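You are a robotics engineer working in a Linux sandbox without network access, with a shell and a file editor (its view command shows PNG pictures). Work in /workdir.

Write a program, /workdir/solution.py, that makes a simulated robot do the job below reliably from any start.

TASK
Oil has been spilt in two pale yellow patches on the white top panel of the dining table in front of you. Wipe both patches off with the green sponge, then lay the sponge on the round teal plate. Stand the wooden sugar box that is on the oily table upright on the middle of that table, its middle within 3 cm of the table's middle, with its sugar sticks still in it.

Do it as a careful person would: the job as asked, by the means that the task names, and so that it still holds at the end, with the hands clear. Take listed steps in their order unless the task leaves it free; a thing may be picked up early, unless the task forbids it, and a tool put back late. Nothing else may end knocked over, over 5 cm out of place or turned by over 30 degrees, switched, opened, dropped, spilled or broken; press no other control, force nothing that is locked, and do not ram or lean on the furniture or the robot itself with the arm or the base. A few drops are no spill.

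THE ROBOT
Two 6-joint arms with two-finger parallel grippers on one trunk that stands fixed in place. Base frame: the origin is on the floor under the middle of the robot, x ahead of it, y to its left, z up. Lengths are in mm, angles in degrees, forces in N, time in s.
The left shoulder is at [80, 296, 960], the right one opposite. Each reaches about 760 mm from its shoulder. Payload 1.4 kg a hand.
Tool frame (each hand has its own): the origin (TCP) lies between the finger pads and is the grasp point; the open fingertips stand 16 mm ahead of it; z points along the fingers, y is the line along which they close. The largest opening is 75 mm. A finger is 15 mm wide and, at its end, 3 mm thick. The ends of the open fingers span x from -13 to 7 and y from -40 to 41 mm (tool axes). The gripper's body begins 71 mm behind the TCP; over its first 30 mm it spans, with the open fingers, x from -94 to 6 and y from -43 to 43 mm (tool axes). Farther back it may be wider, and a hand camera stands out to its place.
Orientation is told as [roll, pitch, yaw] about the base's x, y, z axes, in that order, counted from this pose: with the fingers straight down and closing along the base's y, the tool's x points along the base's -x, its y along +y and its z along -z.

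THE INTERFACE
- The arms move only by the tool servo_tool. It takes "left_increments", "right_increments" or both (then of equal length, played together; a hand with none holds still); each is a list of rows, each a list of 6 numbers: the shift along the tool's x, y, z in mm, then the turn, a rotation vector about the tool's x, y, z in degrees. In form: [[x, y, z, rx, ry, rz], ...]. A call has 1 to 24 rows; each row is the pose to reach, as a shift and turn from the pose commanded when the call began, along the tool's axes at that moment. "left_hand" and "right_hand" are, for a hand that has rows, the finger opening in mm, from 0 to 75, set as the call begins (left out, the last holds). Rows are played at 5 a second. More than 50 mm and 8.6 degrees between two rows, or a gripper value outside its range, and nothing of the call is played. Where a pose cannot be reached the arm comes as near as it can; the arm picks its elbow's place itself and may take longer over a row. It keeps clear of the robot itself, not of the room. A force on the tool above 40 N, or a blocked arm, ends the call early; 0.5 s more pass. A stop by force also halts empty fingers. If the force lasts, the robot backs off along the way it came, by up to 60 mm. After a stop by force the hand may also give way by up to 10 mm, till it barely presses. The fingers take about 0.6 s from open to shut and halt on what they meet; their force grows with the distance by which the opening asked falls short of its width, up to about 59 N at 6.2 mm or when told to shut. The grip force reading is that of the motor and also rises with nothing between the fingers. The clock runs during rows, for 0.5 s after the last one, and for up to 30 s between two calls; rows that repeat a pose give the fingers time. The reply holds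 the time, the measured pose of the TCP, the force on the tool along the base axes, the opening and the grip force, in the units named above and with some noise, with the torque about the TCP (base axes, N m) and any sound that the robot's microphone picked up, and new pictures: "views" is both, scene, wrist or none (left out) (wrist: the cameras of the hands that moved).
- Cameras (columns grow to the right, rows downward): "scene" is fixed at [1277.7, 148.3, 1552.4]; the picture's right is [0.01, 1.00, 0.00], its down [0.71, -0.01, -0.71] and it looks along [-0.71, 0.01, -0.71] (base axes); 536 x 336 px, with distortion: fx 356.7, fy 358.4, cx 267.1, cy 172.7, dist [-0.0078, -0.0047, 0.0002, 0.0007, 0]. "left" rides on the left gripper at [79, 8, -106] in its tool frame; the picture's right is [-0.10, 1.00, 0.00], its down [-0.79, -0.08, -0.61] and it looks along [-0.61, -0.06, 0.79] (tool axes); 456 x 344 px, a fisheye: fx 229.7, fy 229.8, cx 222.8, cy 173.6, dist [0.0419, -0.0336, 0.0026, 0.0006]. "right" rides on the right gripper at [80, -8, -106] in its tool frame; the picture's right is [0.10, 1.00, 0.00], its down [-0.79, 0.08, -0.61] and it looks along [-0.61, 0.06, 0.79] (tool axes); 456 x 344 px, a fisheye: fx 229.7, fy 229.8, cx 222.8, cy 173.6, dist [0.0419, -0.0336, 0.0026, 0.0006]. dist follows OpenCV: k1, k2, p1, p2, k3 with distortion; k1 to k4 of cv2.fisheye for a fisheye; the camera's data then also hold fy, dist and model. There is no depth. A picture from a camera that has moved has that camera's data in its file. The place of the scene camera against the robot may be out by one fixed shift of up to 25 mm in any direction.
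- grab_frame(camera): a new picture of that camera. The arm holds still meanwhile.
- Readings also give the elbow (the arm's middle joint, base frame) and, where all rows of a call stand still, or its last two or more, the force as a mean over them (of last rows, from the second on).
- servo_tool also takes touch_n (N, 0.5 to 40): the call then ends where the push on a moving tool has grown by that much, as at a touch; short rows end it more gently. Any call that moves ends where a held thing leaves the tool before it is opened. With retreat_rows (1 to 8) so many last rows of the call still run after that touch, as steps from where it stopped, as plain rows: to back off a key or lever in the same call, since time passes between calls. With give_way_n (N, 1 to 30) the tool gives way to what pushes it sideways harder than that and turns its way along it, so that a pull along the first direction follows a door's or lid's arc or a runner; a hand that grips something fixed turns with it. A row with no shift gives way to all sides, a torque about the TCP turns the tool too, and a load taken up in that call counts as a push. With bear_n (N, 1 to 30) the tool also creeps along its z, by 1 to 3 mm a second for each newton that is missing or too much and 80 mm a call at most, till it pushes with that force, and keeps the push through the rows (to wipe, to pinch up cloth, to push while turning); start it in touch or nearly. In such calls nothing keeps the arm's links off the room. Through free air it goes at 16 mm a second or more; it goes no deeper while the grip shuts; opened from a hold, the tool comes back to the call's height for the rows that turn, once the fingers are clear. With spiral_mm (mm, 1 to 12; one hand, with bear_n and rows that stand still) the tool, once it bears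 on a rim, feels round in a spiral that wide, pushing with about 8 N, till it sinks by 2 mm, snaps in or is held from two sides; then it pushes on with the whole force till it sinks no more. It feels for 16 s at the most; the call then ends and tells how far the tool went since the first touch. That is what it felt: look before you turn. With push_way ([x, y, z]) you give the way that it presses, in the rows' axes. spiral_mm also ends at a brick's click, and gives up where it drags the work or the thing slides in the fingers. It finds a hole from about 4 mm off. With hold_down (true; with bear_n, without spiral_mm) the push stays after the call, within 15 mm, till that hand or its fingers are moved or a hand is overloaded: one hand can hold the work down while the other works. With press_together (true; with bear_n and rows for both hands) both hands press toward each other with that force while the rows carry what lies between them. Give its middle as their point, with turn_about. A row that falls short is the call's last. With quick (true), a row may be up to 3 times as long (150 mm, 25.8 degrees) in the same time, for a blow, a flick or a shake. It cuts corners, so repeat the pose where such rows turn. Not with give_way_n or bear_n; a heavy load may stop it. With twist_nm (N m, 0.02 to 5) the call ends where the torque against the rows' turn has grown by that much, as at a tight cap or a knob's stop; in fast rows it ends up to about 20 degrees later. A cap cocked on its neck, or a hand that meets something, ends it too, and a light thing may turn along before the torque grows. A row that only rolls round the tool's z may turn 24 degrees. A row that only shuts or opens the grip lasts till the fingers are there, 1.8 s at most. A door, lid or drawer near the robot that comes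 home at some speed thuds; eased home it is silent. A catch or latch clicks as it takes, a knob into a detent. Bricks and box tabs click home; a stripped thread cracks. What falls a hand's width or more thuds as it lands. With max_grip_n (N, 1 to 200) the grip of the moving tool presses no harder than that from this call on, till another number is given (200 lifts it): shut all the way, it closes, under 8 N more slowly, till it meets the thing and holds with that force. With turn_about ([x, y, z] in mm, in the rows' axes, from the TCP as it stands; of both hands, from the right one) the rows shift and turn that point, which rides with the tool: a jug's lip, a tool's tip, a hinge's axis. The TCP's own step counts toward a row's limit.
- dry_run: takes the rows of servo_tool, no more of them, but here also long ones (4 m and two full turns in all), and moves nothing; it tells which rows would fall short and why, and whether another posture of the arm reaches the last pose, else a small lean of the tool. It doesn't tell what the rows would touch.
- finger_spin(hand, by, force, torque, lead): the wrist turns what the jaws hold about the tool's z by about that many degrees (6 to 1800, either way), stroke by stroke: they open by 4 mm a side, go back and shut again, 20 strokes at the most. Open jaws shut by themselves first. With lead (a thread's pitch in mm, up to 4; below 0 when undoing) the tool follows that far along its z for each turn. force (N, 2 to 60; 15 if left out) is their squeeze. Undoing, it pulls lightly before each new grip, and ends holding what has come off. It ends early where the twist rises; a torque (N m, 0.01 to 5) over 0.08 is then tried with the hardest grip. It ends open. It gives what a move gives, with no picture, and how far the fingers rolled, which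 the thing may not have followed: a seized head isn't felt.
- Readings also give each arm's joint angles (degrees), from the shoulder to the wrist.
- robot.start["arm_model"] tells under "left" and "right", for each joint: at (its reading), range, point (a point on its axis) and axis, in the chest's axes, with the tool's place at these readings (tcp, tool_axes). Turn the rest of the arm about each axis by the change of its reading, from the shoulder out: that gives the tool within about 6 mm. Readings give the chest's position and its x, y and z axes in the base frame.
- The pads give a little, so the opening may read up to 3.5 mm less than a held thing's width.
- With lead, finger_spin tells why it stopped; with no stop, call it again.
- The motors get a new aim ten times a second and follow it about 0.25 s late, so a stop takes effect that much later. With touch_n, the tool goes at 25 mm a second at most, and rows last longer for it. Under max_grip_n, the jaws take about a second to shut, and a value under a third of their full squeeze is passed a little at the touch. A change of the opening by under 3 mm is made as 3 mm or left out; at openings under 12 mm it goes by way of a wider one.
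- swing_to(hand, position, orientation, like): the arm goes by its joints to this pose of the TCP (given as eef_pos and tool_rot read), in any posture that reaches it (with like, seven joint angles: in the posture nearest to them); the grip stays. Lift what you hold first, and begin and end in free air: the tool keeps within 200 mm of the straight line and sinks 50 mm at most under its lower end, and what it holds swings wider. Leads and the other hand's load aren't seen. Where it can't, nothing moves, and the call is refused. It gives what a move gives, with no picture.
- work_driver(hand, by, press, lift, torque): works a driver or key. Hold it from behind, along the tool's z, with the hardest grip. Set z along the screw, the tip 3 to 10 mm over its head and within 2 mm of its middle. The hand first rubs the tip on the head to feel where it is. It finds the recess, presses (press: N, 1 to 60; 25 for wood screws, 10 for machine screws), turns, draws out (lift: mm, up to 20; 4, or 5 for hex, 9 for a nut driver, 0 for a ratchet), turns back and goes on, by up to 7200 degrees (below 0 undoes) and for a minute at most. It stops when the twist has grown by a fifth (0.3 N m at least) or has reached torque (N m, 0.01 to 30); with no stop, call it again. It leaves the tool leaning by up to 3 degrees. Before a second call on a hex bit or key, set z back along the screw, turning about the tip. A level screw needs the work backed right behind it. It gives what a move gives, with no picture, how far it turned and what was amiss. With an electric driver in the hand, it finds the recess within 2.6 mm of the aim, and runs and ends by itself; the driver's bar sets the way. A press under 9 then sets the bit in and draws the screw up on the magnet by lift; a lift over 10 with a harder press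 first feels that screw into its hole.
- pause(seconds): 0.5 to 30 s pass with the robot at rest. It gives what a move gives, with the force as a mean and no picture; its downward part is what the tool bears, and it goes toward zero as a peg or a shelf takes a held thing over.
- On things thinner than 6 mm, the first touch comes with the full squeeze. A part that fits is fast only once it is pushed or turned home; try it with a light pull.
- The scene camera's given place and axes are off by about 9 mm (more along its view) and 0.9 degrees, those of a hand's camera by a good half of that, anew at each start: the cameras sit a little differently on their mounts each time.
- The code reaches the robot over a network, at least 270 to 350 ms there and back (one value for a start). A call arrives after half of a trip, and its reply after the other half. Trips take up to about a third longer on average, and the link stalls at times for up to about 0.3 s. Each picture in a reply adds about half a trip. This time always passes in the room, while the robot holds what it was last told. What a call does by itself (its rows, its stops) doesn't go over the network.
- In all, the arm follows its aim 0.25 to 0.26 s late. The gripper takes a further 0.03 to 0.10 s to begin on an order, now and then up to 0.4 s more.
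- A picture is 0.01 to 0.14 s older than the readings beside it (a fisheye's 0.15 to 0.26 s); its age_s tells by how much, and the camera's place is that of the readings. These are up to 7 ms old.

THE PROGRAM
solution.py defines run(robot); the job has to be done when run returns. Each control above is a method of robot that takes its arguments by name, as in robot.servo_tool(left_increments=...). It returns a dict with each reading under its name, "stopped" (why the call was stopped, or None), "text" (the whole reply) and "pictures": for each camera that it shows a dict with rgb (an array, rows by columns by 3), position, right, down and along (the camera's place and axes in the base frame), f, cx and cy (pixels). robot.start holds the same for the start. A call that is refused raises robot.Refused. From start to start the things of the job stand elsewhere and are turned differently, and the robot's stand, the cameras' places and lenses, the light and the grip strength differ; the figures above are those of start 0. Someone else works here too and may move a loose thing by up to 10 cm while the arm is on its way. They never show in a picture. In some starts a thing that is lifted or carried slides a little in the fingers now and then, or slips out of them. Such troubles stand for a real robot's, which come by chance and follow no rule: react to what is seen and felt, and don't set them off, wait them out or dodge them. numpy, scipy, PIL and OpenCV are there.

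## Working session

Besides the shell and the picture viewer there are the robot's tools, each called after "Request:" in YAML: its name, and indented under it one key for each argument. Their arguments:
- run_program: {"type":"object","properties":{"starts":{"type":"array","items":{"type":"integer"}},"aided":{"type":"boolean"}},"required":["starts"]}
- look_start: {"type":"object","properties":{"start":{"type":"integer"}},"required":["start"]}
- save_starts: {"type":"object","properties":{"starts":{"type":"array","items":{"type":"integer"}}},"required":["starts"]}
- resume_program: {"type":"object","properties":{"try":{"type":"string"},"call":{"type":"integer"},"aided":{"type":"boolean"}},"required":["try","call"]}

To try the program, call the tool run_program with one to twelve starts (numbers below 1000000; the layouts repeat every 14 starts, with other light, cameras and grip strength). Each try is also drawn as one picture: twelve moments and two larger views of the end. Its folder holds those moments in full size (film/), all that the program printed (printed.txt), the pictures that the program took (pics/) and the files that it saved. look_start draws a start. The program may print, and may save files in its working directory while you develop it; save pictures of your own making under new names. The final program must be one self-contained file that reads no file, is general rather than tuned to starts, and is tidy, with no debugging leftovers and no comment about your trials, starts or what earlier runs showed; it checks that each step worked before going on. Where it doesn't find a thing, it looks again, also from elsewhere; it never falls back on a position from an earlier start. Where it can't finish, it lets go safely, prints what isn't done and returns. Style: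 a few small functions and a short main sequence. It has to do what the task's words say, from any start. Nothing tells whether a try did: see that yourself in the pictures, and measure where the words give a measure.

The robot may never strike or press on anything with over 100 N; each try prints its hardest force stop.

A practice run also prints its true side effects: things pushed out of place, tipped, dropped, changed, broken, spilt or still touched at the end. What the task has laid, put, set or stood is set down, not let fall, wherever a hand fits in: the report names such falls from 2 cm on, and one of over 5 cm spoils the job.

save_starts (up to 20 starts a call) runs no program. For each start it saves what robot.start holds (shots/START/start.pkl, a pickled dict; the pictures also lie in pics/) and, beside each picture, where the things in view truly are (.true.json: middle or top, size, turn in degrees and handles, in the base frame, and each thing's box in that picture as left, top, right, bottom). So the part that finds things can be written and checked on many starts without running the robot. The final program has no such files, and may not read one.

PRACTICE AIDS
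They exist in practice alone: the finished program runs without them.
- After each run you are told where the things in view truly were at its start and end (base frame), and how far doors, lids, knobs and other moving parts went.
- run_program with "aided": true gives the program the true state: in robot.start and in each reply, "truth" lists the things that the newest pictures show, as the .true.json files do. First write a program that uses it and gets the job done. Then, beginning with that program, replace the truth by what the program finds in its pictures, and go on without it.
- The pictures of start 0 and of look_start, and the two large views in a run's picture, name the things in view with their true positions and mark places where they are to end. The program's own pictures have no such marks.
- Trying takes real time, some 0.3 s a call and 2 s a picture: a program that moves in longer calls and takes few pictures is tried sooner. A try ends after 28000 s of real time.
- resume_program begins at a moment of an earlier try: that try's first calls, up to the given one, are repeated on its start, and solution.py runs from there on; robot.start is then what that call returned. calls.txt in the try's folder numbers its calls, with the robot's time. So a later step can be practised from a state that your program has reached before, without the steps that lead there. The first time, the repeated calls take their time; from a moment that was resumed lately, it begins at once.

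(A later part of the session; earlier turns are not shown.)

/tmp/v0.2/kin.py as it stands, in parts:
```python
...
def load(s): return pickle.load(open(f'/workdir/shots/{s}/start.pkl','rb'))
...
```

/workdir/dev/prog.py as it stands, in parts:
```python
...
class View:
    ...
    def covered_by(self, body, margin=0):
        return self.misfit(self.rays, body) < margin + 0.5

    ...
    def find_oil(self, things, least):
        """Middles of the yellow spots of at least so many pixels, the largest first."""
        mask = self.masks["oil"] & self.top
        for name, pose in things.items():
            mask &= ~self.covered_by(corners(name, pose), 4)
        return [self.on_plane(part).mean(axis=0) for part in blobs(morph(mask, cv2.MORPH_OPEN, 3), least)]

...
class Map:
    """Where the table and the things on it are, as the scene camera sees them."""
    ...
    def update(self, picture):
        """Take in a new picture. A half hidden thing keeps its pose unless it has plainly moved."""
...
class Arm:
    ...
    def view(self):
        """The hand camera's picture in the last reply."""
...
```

```bash
cd /workdir; cat -n dev/prog.py | sed -n 1,360p
```

```text
     1	"""Wipe the oil off the table, lay the sponge on the plate and stand the sugar box in the middle.
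     2	
     3	The scene camera gives a map of the table. Before each grip the hand's camera ties that arm's readings
     4	to the map. Lengths are in mm, angles in degrees; a pose is (x, y, z of the thing's foot, yaw).
     5	"""
     6	from collections import namedtuple
     7	from itertools import product
     8	
     9	import cv2
    10	import numpy as np
    11	from scipy.spatial import ConvexHull
    12	from scipy.spatial.transform import Rotation
    13	
    14	UP = np.array([0.0, 0.0, 1.0])
    15	TOP = 750.0             # height of the table
    16	PLATE_WELL = 6.0        # height of the plate's floor over the table
    17	LIFT = 13.0             # loads travel low, so that one that slips does not fall far
    18	WIPE_FORCE = 3.0
    19	YIELD = 6.0             # a leaning hand gives way forward when it presses down, so it aims this much short
    20	HOVER = np.array([-20.0, 0.0, 68.0])  # from a grip to the last look before it
    21	
    22	WRIST, CAMERA = (-43, 0, -240), (79, 0, -106)  # in the tool frame
    23	OPEN_TIPS = np.array([[6.0, -39.0, 15.0], [6.0, 39.0, 15.0]])
    24	STRETCH = 516.0         # from shoulder to wrist
    25	BEAM = 195.0            # a low hand camera has to stay ahead of the robot's shoulder beam
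    26	PITCHES = (5, 10, 15, 20, 25, 30, 34, 38)  # a hand that leans forward reaches farther
    27	
    28	# The TCP's places along the thing with the hand's leans (the good ones, then makeshift ones), its place across
    29	# and above the foot, the opening, the squeeze, the gap of a good grip, and how far the held thing sags.
    30	# The box is taken by its left wall, with the inner finger above and beside the sugar sticks.
    31	Hold = namedtuple("Hold", "ways across height opening force gap sag")
    32	HOLDS = {
    33	    "sponge": Hold([([-8], PITCHES), ([-24, 12], PITCHES)], 0, 24.5, 75, 15, (16, 48), 5),
    34	    "box": Hold([([-10, -30, -50], PITCHES), ([-50], [41, 44])], 52.5, 43, 38, 200, (0.8, 10), 1),
    35	}
    36	
    37	
    38	class Setback(Exception):
    39	    """Something did not go as planned; the step may be tried again."""
    40	
    41	
    42	# ---------------------------------------------------------------- geometry
    43	
    44	def turn(vector):
    45	    return Rotation.from_rotvec(vector, degrees=True).as_matrix()
    46	
    47	
    48	def tool_axes(roll, pitch, yaw):
    49	    return Rotation.from_euler("xyz", [roll, pitch, yaw], degrees=True).as_matrix() @ np.diag([-1.0, 1.0, -1.0])
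    50	
    51	
    52	def spot(pose, offset):
    53	    """Base-frame place of points that are given in a thing's own axes."""
    54	    return pose[:3] + np.asarray(offset, float) @ turn(UP * pose[3]).T
    55	
    56	
    57	def apart(a, b):
    58	    return np.linalg.norm(a[:2] - b[:2])
    59	
    60	
    61	def prism(length, width, low, high, radius=0.0):
    62	    """Corners of an upright block with rounded edges, about its middle."""
    63	    angles = np.radians(np.arange(0, 91, 15 if radius > 20 else 45))
    64	    arc = np.c_[length / 2 + radius * (np.cos(angles) - 1), width / 2 + radius * (np.sin(angles) - 1)]
    65	    ring = np.unique(np.vstack([arc * (sx, sy) for sx in (-1, 1) for sy in (-1, 1)]).round(2), axis=0)
    66	    return np.vstack([np.c_[ring, np.full(len(ring), z)] for z in (low, high)])
    67	
    68	
    69	SHAPES = {
    70	    "table": prism(690, 680, -24, 0),
    71	    "sponge": prism(90, 60, 1, 32, 7),
    72	    "plate": np.vstack([prism(190, 190, 14, 16, 95), prism(170, 170, 0, 1, 85)]),
    73	    "box": prism(170, 110, 0, 55),
    74	}
    75	
    76	
    77	def corners(name, pose):
    78	    return spot(pose, SHAPES[name])
    79	
    80	
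    81	def gripper_parts(gap):
    82	    """Convex parts of the gripper, a little oversize, in the tool frame."""
    83	    sections = ((9, 18, 5), (-10, 18, 5), (9, -62, 30), (-75, -62, 30))
    84	    fingers = [np.array([[x, side * (gap / 2 + y), z] for x, z, thick in sections for y in (-2, thick)])
    85	               for side in (-1, 1)]
    86	    return fingers + [np.array([[x, y, z] for x in (-100, 9) for y in (-70, 70) for z in (-60, -200)])]
    87	
    88	
    89	def beyond(points, body):
    90	    """How far all the points lie beyond one side of a convex body, seen from above."""
    91	    sides = ConvexHull(body[:, :2]).equations
    92	    return (np.atleast_2d(points)[:, :2] @ sides[:, :2].T + sides[:, 2]).min(axis=0).max()
    93	
    94	
    95	def miss_angle(rays, body):
    96	    """By what angle rays from the origin miss a convex body; below 0 they hit it."""
    97	    planes = ConvexHull(np.vstack([body, np.zeros(3)])).equations
    98	    return (rays @ planes[np.abs(planes[:, 3]) < 1e-6, :3].T).max(axis=-1)
    99	
   100	
   101	def robust_fit(errors, spread, widest):
   102	    """Parameters (expected within spread of zero) that null most of the errors."""
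   103	    spread = np.array(spread, float)
   104	    x, unit = np.zeros(len(spread)), np.eye(len(spread))
   105	    for scale in np.geomspace(widest, 1.5, 14).tolist() + [1.5] * 3:
   106	        e = errors(x * spread)
   107	        slope = np.array([errors((x + 0.01 * d) * spread) - e for d in unit]) / 0.01
   108	        weighted = slope / (1 + (e / scale) ** 2) ** 2 / (2 * scale) ** 2
   109	        x -= np.linalg.solve(weighted @ slope.T + unit, weighted @ e + x)
   110	    return x * spread
   111	
   112	
   113	# ---------------------------------------------------------------- seeing
   114	
   115	def blobs(mask, least):
   116	    """Connected parts of a mask with at least so many pixels, the largest first."""
   117	    _, labels, stats, _ = cv2.connectedComponentsWithStats(mask.astype(np.uint8))
   118	    areas = stats[1:, cv2.CC_STAT_AREA]
   119	    return [labels == i + 1 for i in np.argsort(-areas) if areas[i] >= least]
   120	
   121	
   122	def morph(mask, operation, size):
   123	    kernel = cv2.getStructuringElement(cv2.MORPH_ELLIPSE, (size, size))
   124	    return cv2.morphologyEx(mask.astype(np.uint8), operation, kernel) > 0
   125	
   126	
   127	def filled(mask):
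   128	    """The convex hull of a mask."""
   129	    hull = cv2.convexHull(cv2.findNonZero(mask.astype(np.uint8)))
   130	    return cv2.fillConvexPoly(np.zeros(mask.shape, np.uint8), hull, 1) > 0
   131	
   132	
   133	class View:
   134	    """A picture with its camera's place, its pixels' rays and their colours against the white top."""
   135	
   136	    def __init__(self, picture):
   137	        self.rgb = cv2.GaussianBlur(picture["rgb"].astype(np.float32), (0, 0), 0.7)
   138	        self.eye = np.array(picture["position"], float)
   139	        self.axes = Rotation.from_matrix(np.transpose([picture[k] for k in ("right", "down", "along")])).as_matrix()
   140	        self.focal = picture["f"]
   141	        self.lever = np.zeros(3)    # from the camera to the point about which it may be tilted
   142	        self.doubt = (0, 0, 0)      # of its height and of its two tilts
   143	        height, width = self.rgb.shape[:2]
   144	        self.pixels = np.dstack(np.meshgrid(np.arange(width), np.arange(height))).astype(float)
   145	        lens = np.array([[self.focal, 0, picture["cx"]], [0, picture["fy"], picture["cy"]], [0, 0, 1]])
   146	        undistort = (cv2.fisheye if picture["model"] == "fisheye" else cv2).undistortPoints
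   147	        flat = undistort(self.pixels.reshape(-1, 1, 2), lens, np.array(picture["dist"], float))
   148	        rays = np.dstack([flat.reshape(height, width, 2), np.ones((height, width))])
   149	        self.rays = rays / np.linalg.norm(rays, axis=2, keepdims=True)
   150	        self.hidden = self.rays[..., 2] < 0.47
   151	        self.hidden[[0, -1]] = self.hidden[:, [0, -1]] = True
   152	
   153	    def misfit(self, rays, body, tilt=(0, 0, 0)):
   154	        """Pixels by which rays miss a body if the camera is tilted so."""
   155	        local = ((body - self.eye - self.lever) @ turn(tilt) + self.lever) @ self.axes
   156	        return miss_angle(rays, local) * self.focal + 0.5
   157	
   158	    def covered_by(self, body, margin=0):
   159	        return self.misfit(self.rays, body) < margin + 0.5
   160	
   161	    def on_plane(self, mask, z=TOP):
   162	        """Where the rays of these pixels meet a level plane."""
   163	        rays = self.rays[mask] @ self.axes.T
   164	        return self.eye[:2] + rays[:, :2] * ((z - self.eye[2]) / np.minimum(rays[:, 2:], -0.01))
   165	
   166	    def outline(self, mask, field):
   167	        """Rays along the outer edge of a mask, as far as that runs inside a field of view."""
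   168	        contours = cv2.findContours(mask.astype(np.uint8), cv2.RETR_EXTERNAL, cv2.CHAIN_APPROX_NONE)[0]
   169	        u, v = np.vstack([c[:, 0] for c in contours] + [np.zeros((0, 2), int)]).T
   170	        return self.rays[v, u][morph(field, cv2.MORPH_ERODE, 5)[v, u]]
   171	
   172	    def against_top(self):
   173	        """Log colours with the top's shading and the camera's colour cast divided out."""
   174	        colour = np.log(self.rgb + 10)
   175	        u, v = (self.pixels / self.focal - 1).transpose(2, 0, 1)
   176	        terms = np.dstack([np.ones_like(u), u, v, u * u, u * v, v * v])
   177	        seen, basis = colour[self.top][::5], terms[self.top][::5]
   178	        usual = np.median(seen[seen[:, 1] > np.median(seen[:, 1]) - 0.1], axis=0)
   179	        rest = seen - usual
   180	        for limit in (0.3, 0.2, 0.15, 0.12):
   181	            bare = (np.abs(rest[:, 1]) < limit) & (np.ptp(rest, axis=1) < limit / 3)
   182	            b = basis[bare]
   183	            shading = np.linalg.solve(b.T @ b + np.eye(6) * 3, b.T @ (seen[bare] - usual))
   184	            rest = seen - usual - basis @ shading
   185	        return (colour - usual - np.clip(terms @ shading, -0.5, 0.3)).transpose(2, 0, 1)
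   186	
   187	    def classify(self, table):
   188	        """Sort the pixels by colour. A shadow takes on the tint of what casts it, so dark pixels need more."""
   189	        self.table = corners("table", table)
   190	        self.top = self.covered_by(self.table, -2) & ~self.hidden
   191	        if self.top.sum() < 2000:
   192	            raise Setback("the table is out of view")
   193	        red, green, blue = self.against_top()
   194	        warm, cool, dark = red - green, blue - green, np.clip(-green, 0, 1)
   195	        self.masks = {
   196	            "table": np.minimum(red, blue) > -0.5,
   197	            "sponge": (warm < -0.15) & (cool < -0.11) & (cool < 0.4 * warm),
   198	            "plate": (warm < -0.03 - 0.1 * dark) & (cool > warm / 3 - 0.02) & (cool < 0.02 - warm / 2) & (dark < 0.9),
   199	            "box": (warm > 0.035 + 0.09 * dark) & (cool < -0.03) & (warm > -cool / 3),
   200	            "oil": (cool < -0.045 - 0.2 * dark) & (np.abs(warm) < -cool / 3) & (dark < 0.4),
   201	        }
   202	
   203	    def find_table(self):
   204	        """Pose of the table; the camera's given height and axes are corrected so that its outline fits."""
   205	        dim = self.rgb.min(axis=2)
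   206	        white = dim > 0.7 * np.percentile(dim, 90)
   207	        cells = np.arange(-100, 1400, 10), np.arange(-800, 800, 10)
   208	        votes = np.histogram2d(*self.on_plane(np.ones_like(white)).T, cells, weights=white.ravel() - 0.5)[0]
   209	        score = cv2.blur(np.sign(votes), (68, 69), borderType=cv2.BORDER_CONSTANT)
   210	        i, j = np.unravel_index(score.argmax(), score.shape)
   211	        table = np.array([cells[0][i], cells[1][j], TOP, 0.0])
   212	        self.classify(table)
   213	        white = morph(self.masks["table"] & ~self.hidden, cv2.MORPH_OPEN, 5)
   214	        parts = [part for part in blobs(white, 300) if (part & self.top).sum() > 300]
   215	        edge = self.outline(sum(parts, white * 0), ~self.hidden)
   216	        x = robust_fit(lambda x: self.misfit(edge, corners("table", table + x[:4]), x[4:]),
   217	                       [100, 100, 15, 10, 0.6, 0.6, 0.6], 20)
   218	        self.eye, self.axes = self.eye - UP * x[2], turn(x[4:]) @ self.axes
   219	        return table + x[:4] * (1, 1, 0, 1)
   220	
   221	    def fit(self, name, part, start):
   222	        """Score from 0 to 1 and pose of the thing whose shape best explains a blob."""
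   223	        def errors(x, rays=self.outline(part, self.top)):
   224	            return self.misfit(rays, corners(name, start + x[:4]), (x[4], x[5], 0)) - x[6]
   225	
   226	        x = robust_fit(errors, [60, 60, self.doubt[0], 30, *self.doubt[1:], 0.7], 15)
   227	        shape = errors(x, self.rays) < 0.5
   228	        shown = shape & self.top
   229	        overlap = (shown & part).sum() / (shown | part).sum()
   230	        share = shown.sum() / max(shape.sum(), 1)
   231	        return overlap * min(1, 2 * share) * np.mean(1 / (1 + (errors(x) / 3) ** 2)), start + x[:4]
   232	
   233	    def find(self, name):
   234	        """Score and pose of the best match for a thing on the table. Its colour may show in several blobs."""
   235	        mask = morph(self.masks[name] & self.top, cv2.MORPH_OPEN, 2 if name == "box" else 3)
   236	        parts = blobs(morph(mask, cv2.MORPH_CLOSE, 5), 40)[:3]
   237	        fits = [(0.0, 0.0, None)]
   238	        for part in parts + [sum(parts[:n]) for n in range(2, len(parts) + 1)]:
   239	            whole = filled(part) & self.top
   240	            if len(self.outline(whole, self.top)) >= 20:
   241	                middle = np.median(self.on_plane(whole, TOP + SHAPES[name][:, 2].max() / 2), axis=0)
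   242	                for yaw in (0,) if name == "plate" else (0, 45, 90, -45):
   243	                    score, pose = self.fit(name, whole, np.r_[middle, TOP, yaw])
   244	                    fits.append((score * np.sqrt(part.sum()), score, pose))
   245	        return max(fits, key=lambda fit: fit[0])[1:]
   246	
   247	    def same_part(self, name, pose, old):
   248	        """Whether all that shows of a thing at a pose would also fit its old pose."""
   249	        shown = self.masks[name] & self.covered_by(corners(name, pose))
   250	        return (shown & self.covered_by(corners(name, old), 2)).sum() > 0.95 * shown.sum()
   251	
   252	    def find_oil(self, things, least):
   253	        """Middles of the yellow spots of at least so many pixels, the largest first."""
   254	        mask = self.masks["oil"] & self.top
   255	        for name, pose in things.items():
   256	            mask &= ~self.covered_by(corners(name, pose), 4)
   257	        return [self.on_plane(part).mean(axis=0) for part in blobs(morph(mask, cv2.MORPH_OPEN, 3), least)]
   258	
   259	    def fingertip(self, point):
   260	        """Direction of the dark fingertip that is expected at a point, if it stands out clearly; or None."""
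   261	        way, green, row = (point - self.eye) @ self.axes, self.rgb[..., 1], self.pixels[..., 1]
   262	        near = self.rays @ way > np.cos(0.1) * np.linalg.norm(way)
   263	        light = np.percentile(green[near], 80)
   264	        finger = max(blobs(near & (green < 0.55 * light), 20), key=lambda part: row[part].max(), default=None)
   265	        if finger is None:
   266	            return None
   267	        apex = finger & (row < row[finger].min() + 3)
   268	        halo = morph(apex, cv2.MORPH_DILATE, 9) & ~morph(finger, cv2.MORPH_DILATE, 7)
   269	        clear = 4 <= apex.sum() <= 21 and green[halo].min() > 0.7 * light
   270	        return self.axes @ self.rays[apex].mean(axis=0) if clear else None
   271	
   272	    def mount_error(self, place, axes):
   273	        """How far a hand camera sits from its given place (tool frame), judged by the open fingertips; or None."""
   274	        seen = [self.fingertip(place + axes @ tip) for tip in OPEN_TIPS]
   275	        if any(ray is None for ray in seen):
   276	            return None
   277	        across = [np.eye(3) - np.outer(ray, ray) / (ray @ ray) for ray in seen @ axes]
   278	        eye = np.linalg.solve(sum(across), sum(a @ tip for a, tip in zip(across, OPEN_TIPS)))
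   279	        return eye - axes.T @ (self.eye - place)
   280	
   281	
   282	class Map:
   283	    """Where the table and the things on it are, as the scene camera sees them."""
   284	
   285	    def __init__(self, picture):
   286	        view = View(picture)
   287	        self.table = view.find_table()
   288	        self.camera, self.things = (view.eye, view.axes), {}
   289	
   290	    def update(self, picture):
   291	        """Take in a new picture. A half hidden thing keeps its pose unless it has plainly moved."""
   292	        self.view, self.seen = View(picture), set()
   293	        self.view.eye, self.view.axes = self.camera
   294	        self.view.classify(self.table)
   295	        for name in ("sponge", "plate", "box"):
   296	            score, pose = self.view.find(name)
   297	            if name in self.things and 0.15 < score < 0.85 and self.view.same_part(name, pose, self.things[name]):
   298	                self.seen.add(name)
   299	            elif score > 0.35:
   300	                self.seen.add(name)
   301	                self.things[name] = pose
   302	
   303	    def in_the_way(self, name, poses, margin):
   304	        """Height of the tallest other thing that one comes near on its way between these poses."""
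   305	        swept = np.vstack([corners(name, pose) for pose in poses])
   306	        others = [corners(other, pose) for other, pose in self.things.items() if other != name]
   307	        return max([0] + [np.ptp(b[:, 2]) for b in others if max(beyond(swept, b), beyond(b, swept)) < margin])
   308	
   309	
   310	# ---------------------------------------------------------------- moving
   311	
   312	class Arm:
   313	    """One arm. Its places are those of the map: the readings less an offset."""
   314	
   315	    def __init__(self, robot, side):
   316	        self.robot, self.side = robot, side
   317	        self.shoulder = np.array([80.0, 296.0 if side == "left" else -296.0, 960.0])
   318	        self.offset, self.mounts = np.zeros(3), []
   319	        self.load, self.opening, self.resting = None, 75, False
   320	        self.note(robot.start)
   321	        self.view()
   322	
   323	    def note(self, reply):
   324	        self.reply = reply
   325	        self.reading = np.array(reply[self.side + "_eef_pos"], float)
   326	        self.axes = tool_axes(*reply[self.side + "_tool_rot"])
   327	        self.gap = reply[self.side + "_finger_gap"]
   328	
   329	    @property
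   330	    def place(self):
   331	        return self.reading - self.offset
   332	
   333	    def view(self):
   334	        """The hand camera's picture in the last reply."""
   335	        view = View(self.reply["pictures"][self.side])
   336	        mount = view.mount_error(self.reading, self.axes) if self.gap > 74 else None
   337	        if mount is not None and np.linalg.norm(mount) < 20:
   338	            self.mounts.append(mount)
   339	        view.eye += self.axes @ np.median(self.mounts or [np.zeros(3)], axis=0) - self.offset
   340	        view.lever, view.doubt = self.place - view.eye, (4, 2.5, 2.5)
   341	        for part in gripper_parts(self.gap):
   342	            view.hidden |= view.covered_by(part @ self.axes.T + self.place)
   343	        return view
   344	
   345	    def towards(self, point):
   346	        """The pose on the table at a point that faces away from the shoulder."""
   347	        x, y = point[:2] + self.offset[:2] - self.shoulder[:2]
   348	        return np.r_[point[:2], TOP, np.degrees(np.arctan2(y, x))]
   349	
   350	    def aligned(self, pose):
   351	        """The same pose of an oblong thing, told by the end that is farther from the shoulder."""
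   352	        heading = self.towards(pose)[3]
   353	        return np.r_[pose[:3], heading + (pose[3] - heading + 90) % 180 - 90]
   354	
   355	    def reaches(self, poses, grip, pitch, slack=10):
   356	        for pose in poses:
   357	            wrist, camera = spot(pose, grip) + self.offset + (WRIST, CAMERA) @ tool_axes(0, -pitch, pose[3]).T
   358	            if np.linalg.norm(wrist - self.shoulder) > STRETCH - slack or camera[0] < BEAM:
   359	                return False
   360	        return True
```

```bash
cd /workdir; cat -n dev/prog.py | sed -n 360,700p; cat dev/rec.py
```

```text
   360	        return True
   361	
   362	    def plan(self, name, pose, *wishes):
   363	        """A grip on a thing and a lean of the hand that reach all poses of the earliest wish, or None."""
   364	        hold = HOLDS[name]
   365	        for way in hold.ways:
   366	            for goals, slack, along, pitch in product(wishes, (28, 12), *way):
   367	                grip = np.array([along, hold.across, hold.height])
   368	                if self.reaches([pose, *goals], grip, pitch, slack):
   369	                    return grip, pitch
   370	        return None
   371	
   372	    def play(self, rows, gap=None, **options):
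   373	        if gap is not None:
   374	            options[self.side + "_hand"] = gap
   375	        self.resting = False
   376	        self.note(self.robot.servo_tool(**{self.side + "_increments": np.round(rows, 2).tolist()}, **options))
   377	        stopped = self.reply["stopped"]
   378	        if stopped:
   379	            self.note(self.robot.pause(seconds=2))
   380	        if self.load and self.gap < HOLDS[self.load].gap[0]:
   381	            name, self.load = self.load, None
   382	            raise Setback(f"the {name} slipped out of the fingers")
   383	        if stopped:
   384	            raise Setback(stopped)
   385	
   386	    def stand(self, rows, **options):
   387	        self.play(np.zeros((rows, 6)), **options)
   388	
   389	    def step(self, shift, spin=(0, 0, 0), pace=10, **options):
   390	        """Shift and turn along the tool's axes, by so many mm a row."""
   391	        count = np.clip(np.ceil(max(np.linalg.norm(shift) / pace, np.linalg.norm(spin) / 6)), 1, 24)
   392	        self.play(np.linspace(0, np.r_[shift, spin], int(count) + 1)[1:], **options)
   393	
   394	    def move(self, place, pitch, yaw, within=np.inf, pace=25, gap=None):
   395	        """Go straight to a pose and return how far off it is. Soft joints fall short, so add what is left."""
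   396	        self.pitch, self.yaw, allowance = pitch, yaw, 30
   397	        while True:
   398	            spin = Rotation.from_matrix(self.axes.T @ tool_axes(0, -pitch, yaw)).as_rotvec(degrees=True)
   399	            self.step(self.axes.T @ (place - self.place), spin, pace, gap=gap)
   400	            off = np.linalg.norm(place - self.place)
   401	            allowance -= max(off, 6)
   402	            if off < within or allowance < 0 or "out of reach" in self.reply["text"]:
   403	                return off
   404	
   405	    def rest(self):
   406	        if not self.resting:
   407	            self.move(self.shoulder * (1, 1.35, 1) + (210, 0, 20) - self.offset, 0, 0, pace=40, gap=75)
   408	            self.resting = True
   409	
   410	    def move_near(self, place, pitch, yaw):
   411	        """Go as near to a high pose as the elbow stays bent: a stretched arm misreads forces."""
   412	        wrist = place + self.offset + tool_axes(0, -pitch, yaw) @ WRIST - self.shoulder
   413	        share = np.sqrt((STRETCH - 18) ** 2 - wrist[2] ** 2) / np.hypot(*wrist[:2])
   414	        self.move(place - wrist * (1, 1, 0) * max(0, 1 - share), pitch, yaw, pace=30, gap=75)
   415	
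   416	    def overlook(self, point, short, height):
   417	        """Bring the hand's camera over a point of the table."""
   418	        pose = self.towards(point)
   419	        distance = apart(pose + np.r_[self.offset, 0], self.shoulder)
   420	        self.move_near(spot(pose, (max(-short, 260 - distance), 0, height)), 10, pose[3])
   421	
   422	    def grasp(self, name, pose, grip, pitch):
   423	        hold = HOLDS[name]
   424	        self.opening = hold.opening
   425	        for above, pace in ((HOVER * 0.7, 10), (HOVER * 0.5, 10), (HOVER * 0.15, 8), (0, 5)):
   426	            off = self.move(spot(pose, grip + above), pitch, pose[3], 3, pace, self.opening)
   427	        if off > 7:
   428	            raise Setback(f"the fingers do not get down round the {name}")
   429	        self.stand(8, gap=0, max_grip_n=hold.force)
   430	        if not hold.gap[0] < self.gap < hold.gap[1]:
   431	            raise Setback(f"the fingers missed the {name}")
   432	        along, _, height = (self.place - pose[:3]) @ turn(UP * pose[3])
   433	        self.load, self.grip = name, np.array([along, grip[1], height + hold.sag])
   434	
   435	    def load_pose(self):
   436	        return np.r_[spot(np.r_[self.place, self.yaw], -self.grip)[:2], TOP, self.yaw]
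   437	
   438	    def bring(self, pose, height, pace=15, within=4):
   439	        """Move the held thing to so much above a pose."""
   440	        return self.move(spot(pose, self.grip) + UP * height, self.pitch, pose[3], within, pace)
   441	
   442	    def touch_down(self, pose, height, force):
   443	        """Lower the held thing till it bears on what is under it. Gives the options that keep up this press."""
   444	        self.bring(np.r_[spot(pose, (-YIELD, 0, 0)), pose[3]], height + 2, 6, np.inf)
   445	        press = dict(bear_n=force, push_way=(self.axes.T @ -UP).round(3).tolist())
   446	        self.stand(10, **press)
   447	        return press
   448	
   449	    def release(self):
   450	        self.load = None
   451	        self.stand(6, gap=self.opening)
   452	        self.move(spot(np.r_[self.place, self.yaw], HOVER), self.pitch, self.yaw, pace=10)
   453	        self.move_near(self.place + UP * 70, self.pitch, self.yaw)
   454	
   455	    def scrub(self, pose, ends):
   456	        """Press the sponge on the table and draw it sideways to each of these distances from a pose."""
   457	        axes, across = self.axes, turn(UP * pose[3])[:, 1]
   458	        press = self.touch_down(self.load_pose(), 0, WIPE_FORCE)
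   459	        for end in ends:
   460	            way = np.sign(end - across @ (self.place - pose[:3]))
   461	            for _ in range(3):
   462	                left = end - across @ (self.place - pose[:3])
   463	                if left * way > 4:
   464	                    self.step(axes.T @ across * left, **press)
   465	        while self.place[2] < TOP + self.grip[2] + 3:
   466	            self.step(axes.T @ UP * 20)
   467	
   468	
   469	# ---------------------------------------------------------------- the job
   470	
   471	class Job:
   472	    def __init__(self, robot):
   473	        self.robot, self.map, self.patches, self.dirty = robot, None, [], None
   474	        self.arms = self.left, self.right = Arm(robot, "left"), Arm(robot, "right")
   475	
   476	    def look(self):
   477	        picture = self.robot.grab_frame(camera="scene")["pictures"]["scene"]
   478	        self.map = self.map or Map(picture)
   479	        self.map.update(picture)
   480	
   481	    def sight(self, arm, names, least=0.55):
   482	        """Look with a hand's camera and tie its arm to the map by these things. Gives the view and their poses."""
   483	        arm.stand(1, views="both")
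   484	        self.map.update(arm.reply["pictures"]["scene"])
   485	        view, known = arm.view(), self.map.things
   486	        view.classify(self.map.table)
   487	        found = {name: pose for name in names for score, pose in [view.find(name)] if score > least}
   488	        errors = [pose - known[name] for name, pose in found.items() if name in known and apart(pose, known[name]) < 60]
   489	        error = np.mean(errors or [np.zeros(4)], axis=0) * (1, 1, 1, 0)
   490	        arm.offset, view.eye = arm.offset + error[:3], view.eye - error[:3]
   491	        return view, {name: pose - error for name, pose in found.items()}
   492	
   493	    def surveys(self, *points):
   494	        """Views by a free hand's camera: over these points, then over each quarter of the table."""
   495	        quarters = spot(self.map.table, [(x, y, 0) for x in (-170, 120) for y in (-160, 160)])
   496	        for point in (*points, *quarters):
   497	            arm = min((arm for arm in self.arms if not arm.load), key=lambda arm: apart(point, arm.shoulder))
   498	            self.clear(arm)
   499	            arm.overlook(point, 90, 210)
   500	            view = self.sight(arm, [name for name in self.map.things if name in self.map.seen - {self.right.load}])[0]
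   501	            arm.rest()
   502	            yield view
   503	
   504	    def clear(self, keep=None):
   505	        """Take the empty hands out of the way."""
   506	        for arm in self.arms:
   507	            if arm is not keep and not arm.load:
   508	                arm.rest()
   509	
   510	    def locate(self, name):
   511	        """Where a thing is now."""
   512	        self.look()
   513	        known = self.map.things
   514	        if name in self.map.seen:
   515	            return known[name]
   516	        for view in self.surveys(*[known.pop(name)] if name in known else []):
   517	            score, pose = view.find(name)
   518	            if name in self.map.seen or score > 0.45:
   519	                return known.setdefault(name, pose)
   520	        raise Setback(f"the {name} is nowhere to be seen")
   521	
   522	    def approach(self, arm, name):
   523	        """Find a thing with the hand's camera, from one place after another till the fingertips show as well."""
   524	        self.clear(arm)
   525	        pose = None
   526	        for short in (80, 130, 30):
   527	            arm.overlook(self.map.things[name], short, 150)
   528	            pose = self.sight(arm, [name])[1].get(name, pose)
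   529	            if pose is not None and arm.mounts:
   530	                break
   531	        if pose is None:
   532	            raise Setback(f"the hand's camera does not find the {name}")
   533	        return arm.aligned(pose)
   534	
   535	    def pick_up(self, arm, name, *wishes):
   536	        """Grip a thing so that the arm can bring it to all poses of the first wish that allows it; else False."""
   537	        self.map.things[name] = rough = self.approach(arm, name)
   538	        plan = arm.plan(name, rough, *wishes)
   539	        if plan is None:
   540	            return False
   541	        grip, pitch = plan
   542	        arm.move(spot(rough, grip + HOVER), pitch, rough[3], 6)
   543	        pose = arm.aligned(self.sight(arm, [name], 0.65)[1].get(name, self.map.things[name]))
   544	        if apart(pose, rough) > 20 or abs(pose[3] - rough[3]) > 15:
   545	            raise Setback(f"the {name} has moved")
   546	        arm.grasp(name, pose, grip, pitch)
   547	        return True
   548	
   549	    def carry(self, arm, goal):
   550	        """Bring the held thing over a goal, just high enough to clear what stands on the way."""
   551	        start = arm.load_pose()
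   552	        height = LIFT + self.map.in_the_way(arm.load, [start, goal], 10)
   553	        arm.bring(start, height, 8)
   554	        if arm.bring(goal, height) > 20:
   555	            raise Setback(f"the {arm.load} does not get to its place")
   556	
   557	    def put_down(self, arm, pose, height=0):
   558	        name = arm.load
   559	        arm.touch_down(pose, height, 1.5)
   560	        arm.release()
   561	        self.map.things.pop(name, None)
   562	
   563	    def pass_sponge(self, arm):
   564	        """Set the sponge on a free spot in front of the robot, where either hand can grip it as it needs."""
   565	        spots = [np.array([430.0, y, TOP, 0.0]) for y in (-30, -70, -110, 10, -150, 50)]
   566	        goal = min(spots, key=lambda pose: self.map.in_the_way("sponge", [pose], 35))
   567	        if not arm.load and not self.pick_up(arm, "sponge", [goal]):
   568	            raise Setback("the sponge is out of reach")
   569	        self.carry(arm, goal)
   570	        self.put_down(arm, goal)
   571	        arm.rest()
   572	
   573	    def nearer_arm(self, name):
   574	        pose = self.locate(name)
   575	        return min(self.arms, key=lambda arm: apart(pose, arm.shoulder))
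   576	
   577	    def wipe(self, patch):
   578	        arm = self.right
   579	        pose = arm.towards(patch)
   580	
   581	        def beside(side):
   582	            return np.r_[spot(pose, (-YIELD, side, 0)), pose[3]]
   583	
   584	        right, left = (next((sign * swing for swing in (32, 22)
   585	                             if not self.map.in_the_way("sponge", [beside(sign * swing)], 12)), sign * 12)
   586	                       for sign in (-1, 1))
   587	        self.carry(arm, beside(right))
   588	        arm.scrub(pose, (left, right, left, right, 0))
   589	
   590	    def oil_gone(self):
   591	        if self.dirty is None:
   592	            self.look()
   593	            self.patches, views = self.map.view.find_oil(self.map.things, 40)[:2], self.surveys()
   594	            while len(self.patches) < 2 and (view := next(views, None)):
   595	                self.patches += [p for p in view.find_oil(self.map.things, 150)
   596	                                 if all(apart(p, other) > 60 for other in self.patches)]
   597	            if not self.patches:
   598	                raise Setback("no oil is to be seen")
   599	            self.dirty = list(self.patches)
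   600	        elif not self.dirty:
   601	            view = next(self.surveys(np.mean(self.patches, axis=0)))
   602	            spots = self.map.view.find_oil(self.map.things, 9) + view.find_oil(self.map.things, 12)
   603	            near = [[s for s in spots if apart(s, patch) < 50] for patch in self.patches]
   604	            self.dirty = [spots[0] for spots in near if spots]
   605	        return not self.dirty
   606	
   607	    def wipe_oil(self):
   608	        arm = self.right
   609	        self.dirty.sort(key=lambda patch: -apart(patch, arm.shoulder))
   610	        if not arm.load:
   611	            self.locate("sponge")
   612	            poses = [arm.towards(patch) for patch in self.patches]
   613	            plate = [arm.towards(self.map.things["plate"])] if "plate" in self.map.things else []
   614	            if not self.pick_up(arm, "sponge", poses + plate, poses):
   615	                return self.pass_sponge(self.nearer_arm("sponge"))
   616	        while self.dirty:
   617	            self.look()
   618	            self.wipe(self.dirty[0])
   619	            self.dirty.pop(0)
   620	        self.carry(arm, arm.towards(min(self.patches, key=lambda patch: patch[0]) - (0, 140)))
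   621	
   622	    def sponge_laid(self):
   623	        return not self.right.load and apart(self.locate("plate"), self.locate("sponge")) < 35
   624	
   625	    def lay_sponge(self):
   626	        arm, plate = self.right, self.locate("plate")
   627	        if arm.load and not arm.reaches([arm.towards(plate)], arm.grip, arm.pitch):
   628	            return self.pass_sponge(arm)
   629	        if not arm.load:
   630	            sponge = self.locate("sponge")
   631	            arm = next((a for a in self.arms if a.plan("sponge", a.aligned(sponge), [a.towards(plate)])), None)
   632	            if arm is None or not self.pick_up(arm, "sponge", [arm.towards(plate)]):
   633	                return self.pass_sponge(self.nearer_arm("sponge"))
   634	        for _ in range(3):
   635	            goal = arm.towards(self.map.things["plate"])
   636	            self.carry(arm, goal)
   637	            self.look()
   638	            if apart(goal, self.map.things["plate"]) < 20:
   639	                break
   640	        self.put_down(arm, goal, PLATE_WELL)
   641	        arm.rest()
   642	
   643	    def box_centred(self):
   644	        return apart(self.locate("box"), self.map.table) < 18
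   645	
   646	    def centre_box(self):
   647	        if not self.pick_up(self.left, "box", [self.map.table]):
   648	            raise Setback("the box is out of reach")
   649	        self.carry(self.left, self.map.table)
   650	        self.put_down(self.left, self.map.table)
   651	        self.left.rest()
   652	
   653	    def let_go(self):
   654	        """Set down what the hands hold, where it is, and take them away."""
   655	        for arm in self.arms * 2:
   656	            try:
   657	                if arm.load:
   658	                    self.put_down(arm, arm.load_pose())
   659	                elif arm.place[2] < TOP + 130:
   660	                    arm.release()
   661	                arm.rest()
   662	            except (Setback, self.robot.Refused) as trouble:
   663	                print("Setback in letting go:", trouble)
   664	
   665	    def achieve(self, done, act, tries=6):
   666	        """Act until the check is passed."""
   667	        for left in range(tries, -1, -1):
   668	            try:
   669	                if done():
   670	                    return True
   671	                if left:
   672	                    act()
   673	            except (Setback, self.robot.Refused) as trouble:
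   674	                print("Setback:", trouble)
   675	                self.let_go()
   676	        return False
   677	
   678	
   679	def run(robot):
   680	    job = Job(robot)
   681	    wiped = job.achieve(job.oil_gone, job.wipe_oil)
   682	    laid = job.achieve(job.sponge_laid, job.lay_sponge)
   683	    centred = job.achieve(job.box_centred, job.centre_box)
   684	    laid = laid and job.achieve(job.sponge_laid, job.lay_sponge)
   685	    job.let_go()
   686	    for done, task in ((wiped, "wipe the oil off"), (laid, "lay the sponge on the plate"),
   687	                       (centred, "stand the box in the middle")):
   688	        if not done:
   689	            print("Not done:", task)


# ---------------------------------------------------------------- recorder (development only)
import pickle as _pickle, traceback as _tb
np.set_printoptions(suppress=True, linewidth=170)
_run, _find, _oil, _play, _view, _upd, _sight = run, View.find, View.find_oil, Arm.play, Arm.view, Map.update, Job.sight
_LOG = []


def _f(self, name):
    score, pose = _find(self, name)
    if any(self.doubt):
        print(f"    [{len(_LOG) - 1}] wrist {name} {None if pose is None else pose.round(1)} score {score:.2f}")
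    else:
        self._txt = getattr(self, "_txt", "") + f" {name} {None if pose is None else pose[[0, 1, 3]].round().astype(int)} {score:.2f}"
    return score, pose


def _o(self, *a):
    r = _oil(self, *a)
    print("    oil", "wrist" if any(self.doubt) else "scene", [p.round() for p in r])
    return r


def _p(self, rows, gap=None, **o):
    try:
        _play(self, rows, gap, **o)
    finally:
        r, s = self.reply, self.side
        extra = [l for l in r["text"].split("\n") if not l.startswith(("left_", "right_", "clock", "chest", "right joints", "left joints", "truth"))]
        o.pop("push_way", None)
        print(f"  {len(_LOG) - 1} t{r['clock']} {s[0]} n{len(rows)} {self.place.round(1)} {r[s + '_tool_rot']} F{r[s + '_contact_force']} gap {self.gap} {r[s + '_grip_force']}N", gap if gap is not None else "", o or "", [e[:250] for e in extra] or "")


def _v(self):
    n = len(self.mounts)
    v = _view(self)
    if len(self.mounts) > n:
        print("    mount", self.side, self.mounts[-1].round(1))
    return v


def _u(self, picture):
    _upd(self, picture)
    print(f"    [{len(_LOG) - 1}] scene", getattr(self.view, "_txt", ""), "table", self.table[[0, 1, 3]].round(1))


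def _s(self, arm, *a):
    r = _sight(self, arm, *a)
    print("    offset", arm.side, arm.offset.round(1))
    return r


def _named(cls, name):
    inner = getattr(cls, name)

    def outer(self, *a, **k):
        print("##", name)
        r = inner(self, *a, **k)
        if r is not None:
            print("##", name, "->", r)
        return r
    setattr(cls, name, outer)


View.find, View.find_oil, Arm.play, Arm.view, Map.update, Job.sight = _f, _o, _p, _v, _u, _s
for _n in ("oil_gone", "wipe_oil", "wipe", "sponge_laid", "lay_sponge", "pass_sponge", "box_centred", "centre_box", "let_go", "put_down"):
    _named(Job, _n)


class _Rec:
    def __init__(self, robot):
        self._r, self.start, self.Refused = robot, robot.start, robot.Refused
        _LOG.append(("start", {}, robot.start))

    def __getattr__(self, name):
        def call(**kw):
            reply = getattr(self._r, name)(**kw)
            _LOG.append((name, kw, reply))
            if reply.get("stopped"):
                print("STOPPED", reply["stopped"], reply["text"][:900])
            return reply
        return call


def run(robot):
    _LOG.clear()
    try:
        _run(_Rec(robot))
    except Exception:
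        print(_tb.format_exc())
    finally:
        _pickle.dump(_LOG, open("log.pkl", "wb"))
        print(" " * 2600 + "end")
```

View /workdir/runs/018_start151/film.png

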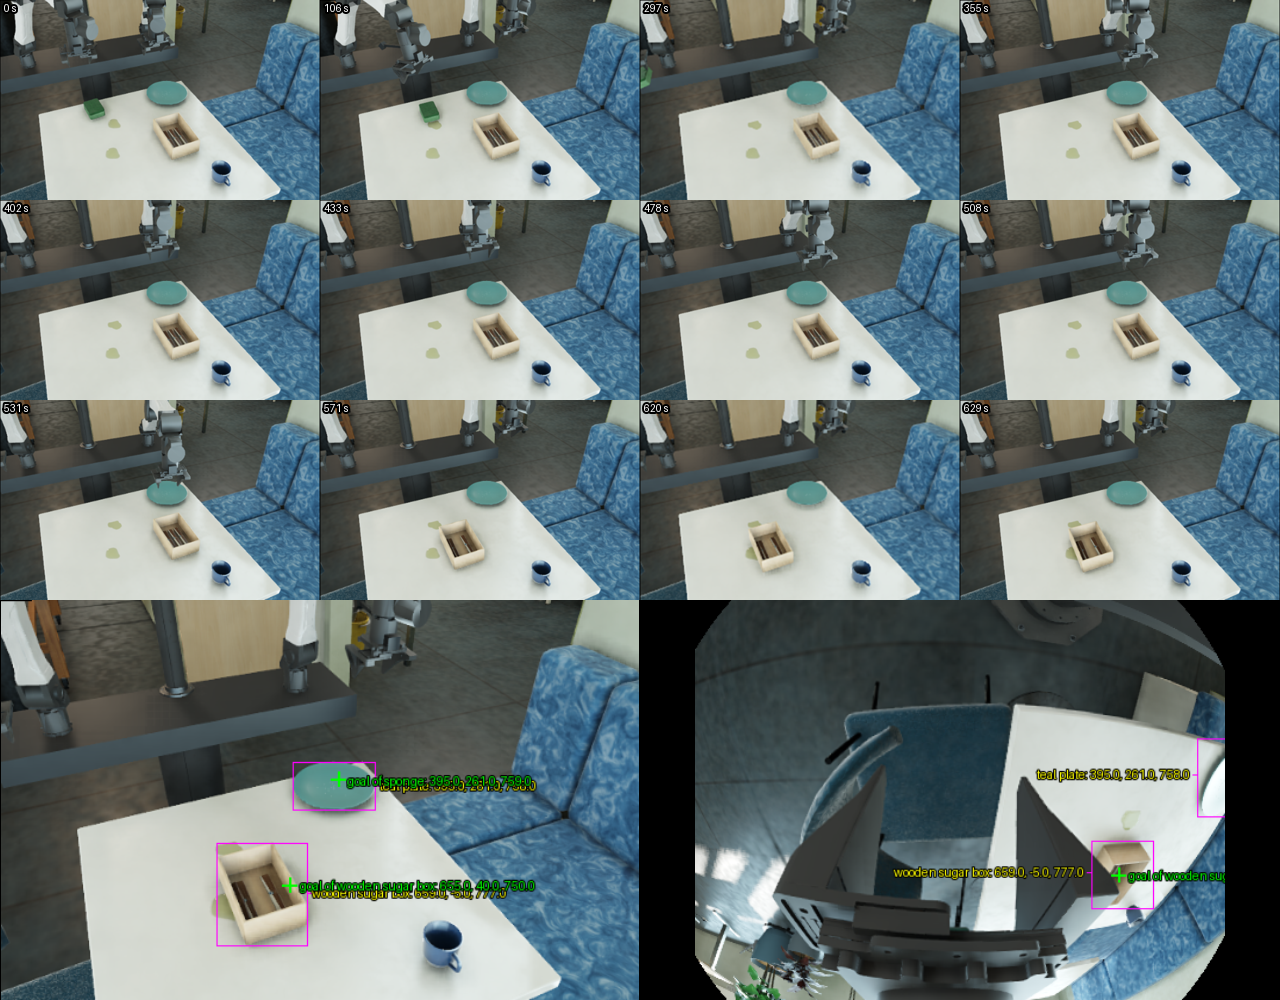

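Request:
save_starts:
  starts: [151,140]

```text
shots/151: start.pkl, pics/000_scene.true.json, pics/000_right.true.json, pics/000_left.true.json
shots/140: start.pkl, pics/000_scene.true.json, pics/000_right.true.json, pics/000_left.true.json
```

```bash
cd /workdir; cat shots/151/pics/000_scene.true.json; echo; cat shots/151/pics/000_scene.json; cat dev/t_room.py; ls runs/018_start151/film
```

```text
{"time_s": 0.0, "things": [{"name": "sponge", "centre": [388.0, -77.0, 766.0], "corners": [[429.0, -42.0, 753.0], [340.0, -52.0, 753.0], [347.0, -112.0, 753.0], [436.0, -102.0, 753.0]], "top_z": 782.0, "box": [139, 165, 176, 201]}, {"name": "teal plate", "centre": [395.0, 261.0, 758.0], "size": [190.0, 190.0, 16.0], "yaw": -14.0, "tilt": 0, "foot_top_z": [750.0, 766.0], "box": [245, 136, 314, 176]}, {"name": "wooden sugar box", "centre": [674.0, 167.0, 777.0], "size": [170.0, 110.0, 55.0], "yaw": 0.0, "tilt": 0, "foot_top_z": [750.0, 805.0], "box": [256, 189, 336, 269]}, {"name": "first dining table", "top": [655.0, 40.0, 750.0], "size": [640.0, 620.0], "yaw": 0.0}, {"name": "sugar stick", "centre": [674.0, 192.0, 759.0], "size": [100.0, 17.0, 6.0], "yaw": 0.0, "tilt": 0, "foot_top_z": [756.0, 762.0], "box": [291, 214, 316, 242]}, {"name": "sugar stick", "centre": [674.0, 167.0, 759.0], "size": [100.0, 17.0, 6.0], "yaw": 0.0, "tilt": 0, "foot_top_z": [756.0, 762.0], "box": [281, 217, 305, 245]}, {"name": "sugar stick", "centre": [674.0, 142.0, 759.0], "size": [100.0, 17.0, 6.0], "yaw": 0.0, "tilt": 0, "foot_top_z": [756.0, 762.0], "box": [273, 219, 295, 249]}]}
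{"position": [1294.2, -179.1, 1467.8], "right": [0.4001, 0.9165, 0.0], "down": [0.56, -0.2444, -0.7916], "along": [-0.7255, 0.3167, -0.611], "f": 441.5, "cx": 267.1, "cy": 172.7, "fy": 443.5, "dist": [-0.0078, -0.0047, 0.0002, 0.0007, 0], "model": "radial", "age_s": 0.028}from geo import *
import prog,time,sys
E={k:[] for k in('sponge','plate','box')}; SC={k:[] for k in E}
for s in range(60):
    T=truth(s); t0=time.time(); room=prog.Map(load(s)['pictures']['scene']); room.update(load(s)['pictures']['scene'])
    true=np.r_[T["first dining table"]["top"][:2],750,0]; o=f'{s} {(room.table-true).round(1)}'; bad=False
    loc=lambda p:(prog.turn([0,0,-room.table[3]])@np.r_[p[:2]-room.table[:2],0])[:2]
    for k,n in (('sponge','sponge'),('plate','teal plate'),('box','wooden sugar box')):
        if k not in room.things: o+=f' {k} NONE'; bad=True; continue
        e=loc(room.things[k])-(np.array(T[n]['centre'][:2])-true[:2]); E[k].append(e); sc=room.view.find(k)[0]; SC[k].append(sc); o+=f' {k} {e.round().astype(int)} {sc:.2f}'; bad|=np.abs(e).max()>7 or sc<.7
    oil=room.view.find_oil(room.things,40); o+=str([loc(p).round().astype(int).tolist() for p in oil])
    if bad or len(oil)!=2 or len(room.view.find_oil(room.things,9))!=2: print(o,len(room.view.find_oil(room.things,9)))
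for k in E: print(k,np.mean(E[k],0).round(1),np.std(E[k],0).round(1),np.abs(E[k]).max(0).round(1),np.percentile(SC[k],[0,10,50]).round(2))
00_0s.png
01_106s.png
02_297s.png
03_355s.png
04_402s.png
05_433s.png
06_478s.png
07_508s.png
08_531s.png
09_571s.png
10_620s.png
11_629s.png
```

View /workdir/shots/151/pics/000_scene.png

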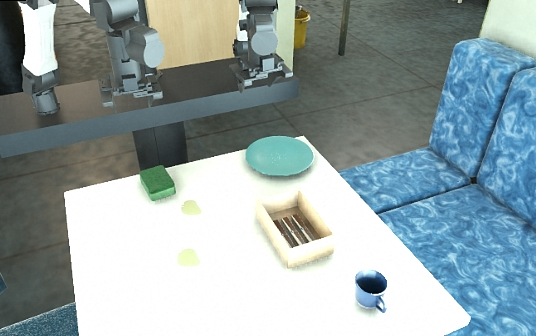

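```bash
cd /workdir/dev; cat geo.py | head -60; cat > t_151.py <<'EOF'
from geo import *
import prog,sys,cv2,json
from PIL import Image
def pic(path):
    d=json.load(open(path+'.json')); d['rgb']=np.array(Image.open(path+'.png').convert('RGB')); return d
ims=[]
for p in ['../shots/151/pics/000_scene','../runs/018_start151/pics/001_scene']:
    P=pic(p); m=prog.Map(P); m.update(P)
    print(m.table.round(1),m.camera[0].round(1),{k:v.round(1) for k,v in m.things.items()}, m.view.find_oil(m.things,40))
    im=P['rgb'].copy()
    c=cv2.findContours(m.view.covered_by(m.view.table).astype(np.uint8),cv2.RETR_EXTERNAL,cv2.CHAIN_APPROX_NONE)[0]
    cv2.drawContours(im,c,-1,(255,0,0),1); ims.append(im)
Image.fromarray(np.hstack(ims)).resize((536*3,504)).save('z.png')
EOF
python t_151.py
```

```text
import numpy as np, cv2, pickle
from kin import *
def camR(p): 
    R=np.array([p['right'],p['down'],p['along']]).T
    u,_,vt=np.linalg.svd(R); return u@vt
def project(p,P,R=None,t=None):
    R=camR(p) if R is None else R; t=p['position'] if t is None else t
    c=(np.asarray(P,float)-t)@R; k=p['dist']
    if p['model']=='fisheye':
        r=np.hypot(c[...,0],c[...,1])+1e-9; th=np.arctan2(r,c[...,2])
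        d=th*(1+k[0]*th**2+k[1]*th**4+k[2]*th**6+k[3]*th**8); x=c[...,0]/r*d; y=c[...,1]/r*d
        bad=th>1.3
    else:
        a=c[...,0]/c[...,2]; b=c[...,1]/c[...,2]; r2=a*a+b*b; g=1+k[0]*r2+k[1]*r2**2+k[4]*r2**3
        x=a*g+2*k[2]*a*b+k[3]*(r2+2*a*a); y=b*g+k[2]*(r2+2*b*b)+2*k[3]*a*b; bad=(c[...,2]<=0)|(r2>2)
    uv=np.stack([p['cx']+p['f']*x,p['cy']+p['fy']*y],-1); uv[bad]=np.nan
    return uv
def rect(c,size,yaw,z,n=40):
    a=np.radians(yaw); ex=np.array([np.cos(a),np.sin(a),0]); ey=np.array([-np.sin(a),np.cos(a),0])
    C=[np.array([c[0],c[1],z])+sx*size[0]/2*ex+sy*size[1]/2*ey for sx,sy in((1,1),(-1,1),(-1,-1),(1,-1),(1,1))]
    return np.vstack([np.linspace(C[i],C[i+1],n) for i in range(4)])
def wire(T):
    W=[]
    t=T['first dining table']; W.append(rect(t['top'],(690,680),t['yaw'],750,120))
    if 'wooden sugar box' in T:
        b=T['wooden sugar box']; W+=[rect(b['centre'],b['size'],b['yaw'],z) for z in b['foot_top_z']]
    if 'sponge' in T:
        s=T['sponge']; c=np.array(s['corners']); d=c[0]-c[1]; W+=[rect(s['centre'],(90,60),np.degrees(np.arctan2(d[1],d[0])),s['centre'][2]+z,20) for z in(-16,16)]
    if 'teal plate' in T:
        a=np.linspace(0,6.28,100); c=T['teal plate']['centre']; W.append(np.c_[c[0]+95*np.cos(a),c[1]+95*np.sin(a),a*0+766])
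    return np.vstack(W)
def draw(p,pts,S=1,im=None,col=(0,0,255)):
    if im is None: im=cv2.resize(p['rgb'][:,:,::-1],None,fx=S,fy=S,interpolation=cv2.INTER_CUBIC).copy()
    for u,v in pts:
        if np.isfinite(u) and abs(u)<2000 and abs(v)<2000: cv2.circle(im,(int(round((u+.5)*S-.5)),int(round((v+.5)*S-.5))),0 if S<2 else 1,col,-1)
    return im
def tile(ims,out,n=3):
    h=max(i.shape[0] for i in ims); w=max(i.shape[1] for i in ims)
    ims=[cv2.copyMakeBorder(i,0,h-i.shape[0],0,w-i.shape[1],0) for i in ims]
    while len(ims)%n: ims.append(np.zeros_like(ims[0]))
    cv2.imwrite(out,np.vstack([np.hstack(ims[i:i+n]) for i in range(0,len(ims),n)]))
[ 6.50e+02  3.39e+01  7.50e+02 -1.00e-01] [1294.2 -179.1 1462.8] {'sponge': array([384.9, -82.4, 750. ,  10.9]), 'plate': array([393.4, 255.6, 750. ,  -4.7])} [array([659.09989925, 143.50899039]), array([642.09227281, -75.40120896]), array([490.45597481, -27.18443779]), array([616.66029331, 240.23725209])]
[ 6.501e+02  3.390e+01  7.500e+02 -1.000e-01] [1294.2 -179.1 1462.8] {'sponge': array([384.9, -82.3, 750. ,  10.8]), 'plate': array([393.8, 255.4, 750. ,  -3.9])} [array([653.20572459, 154.63865339]), array([641.80641637, -75.32799504]), array([490.65775505, -27.06026765])]
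```

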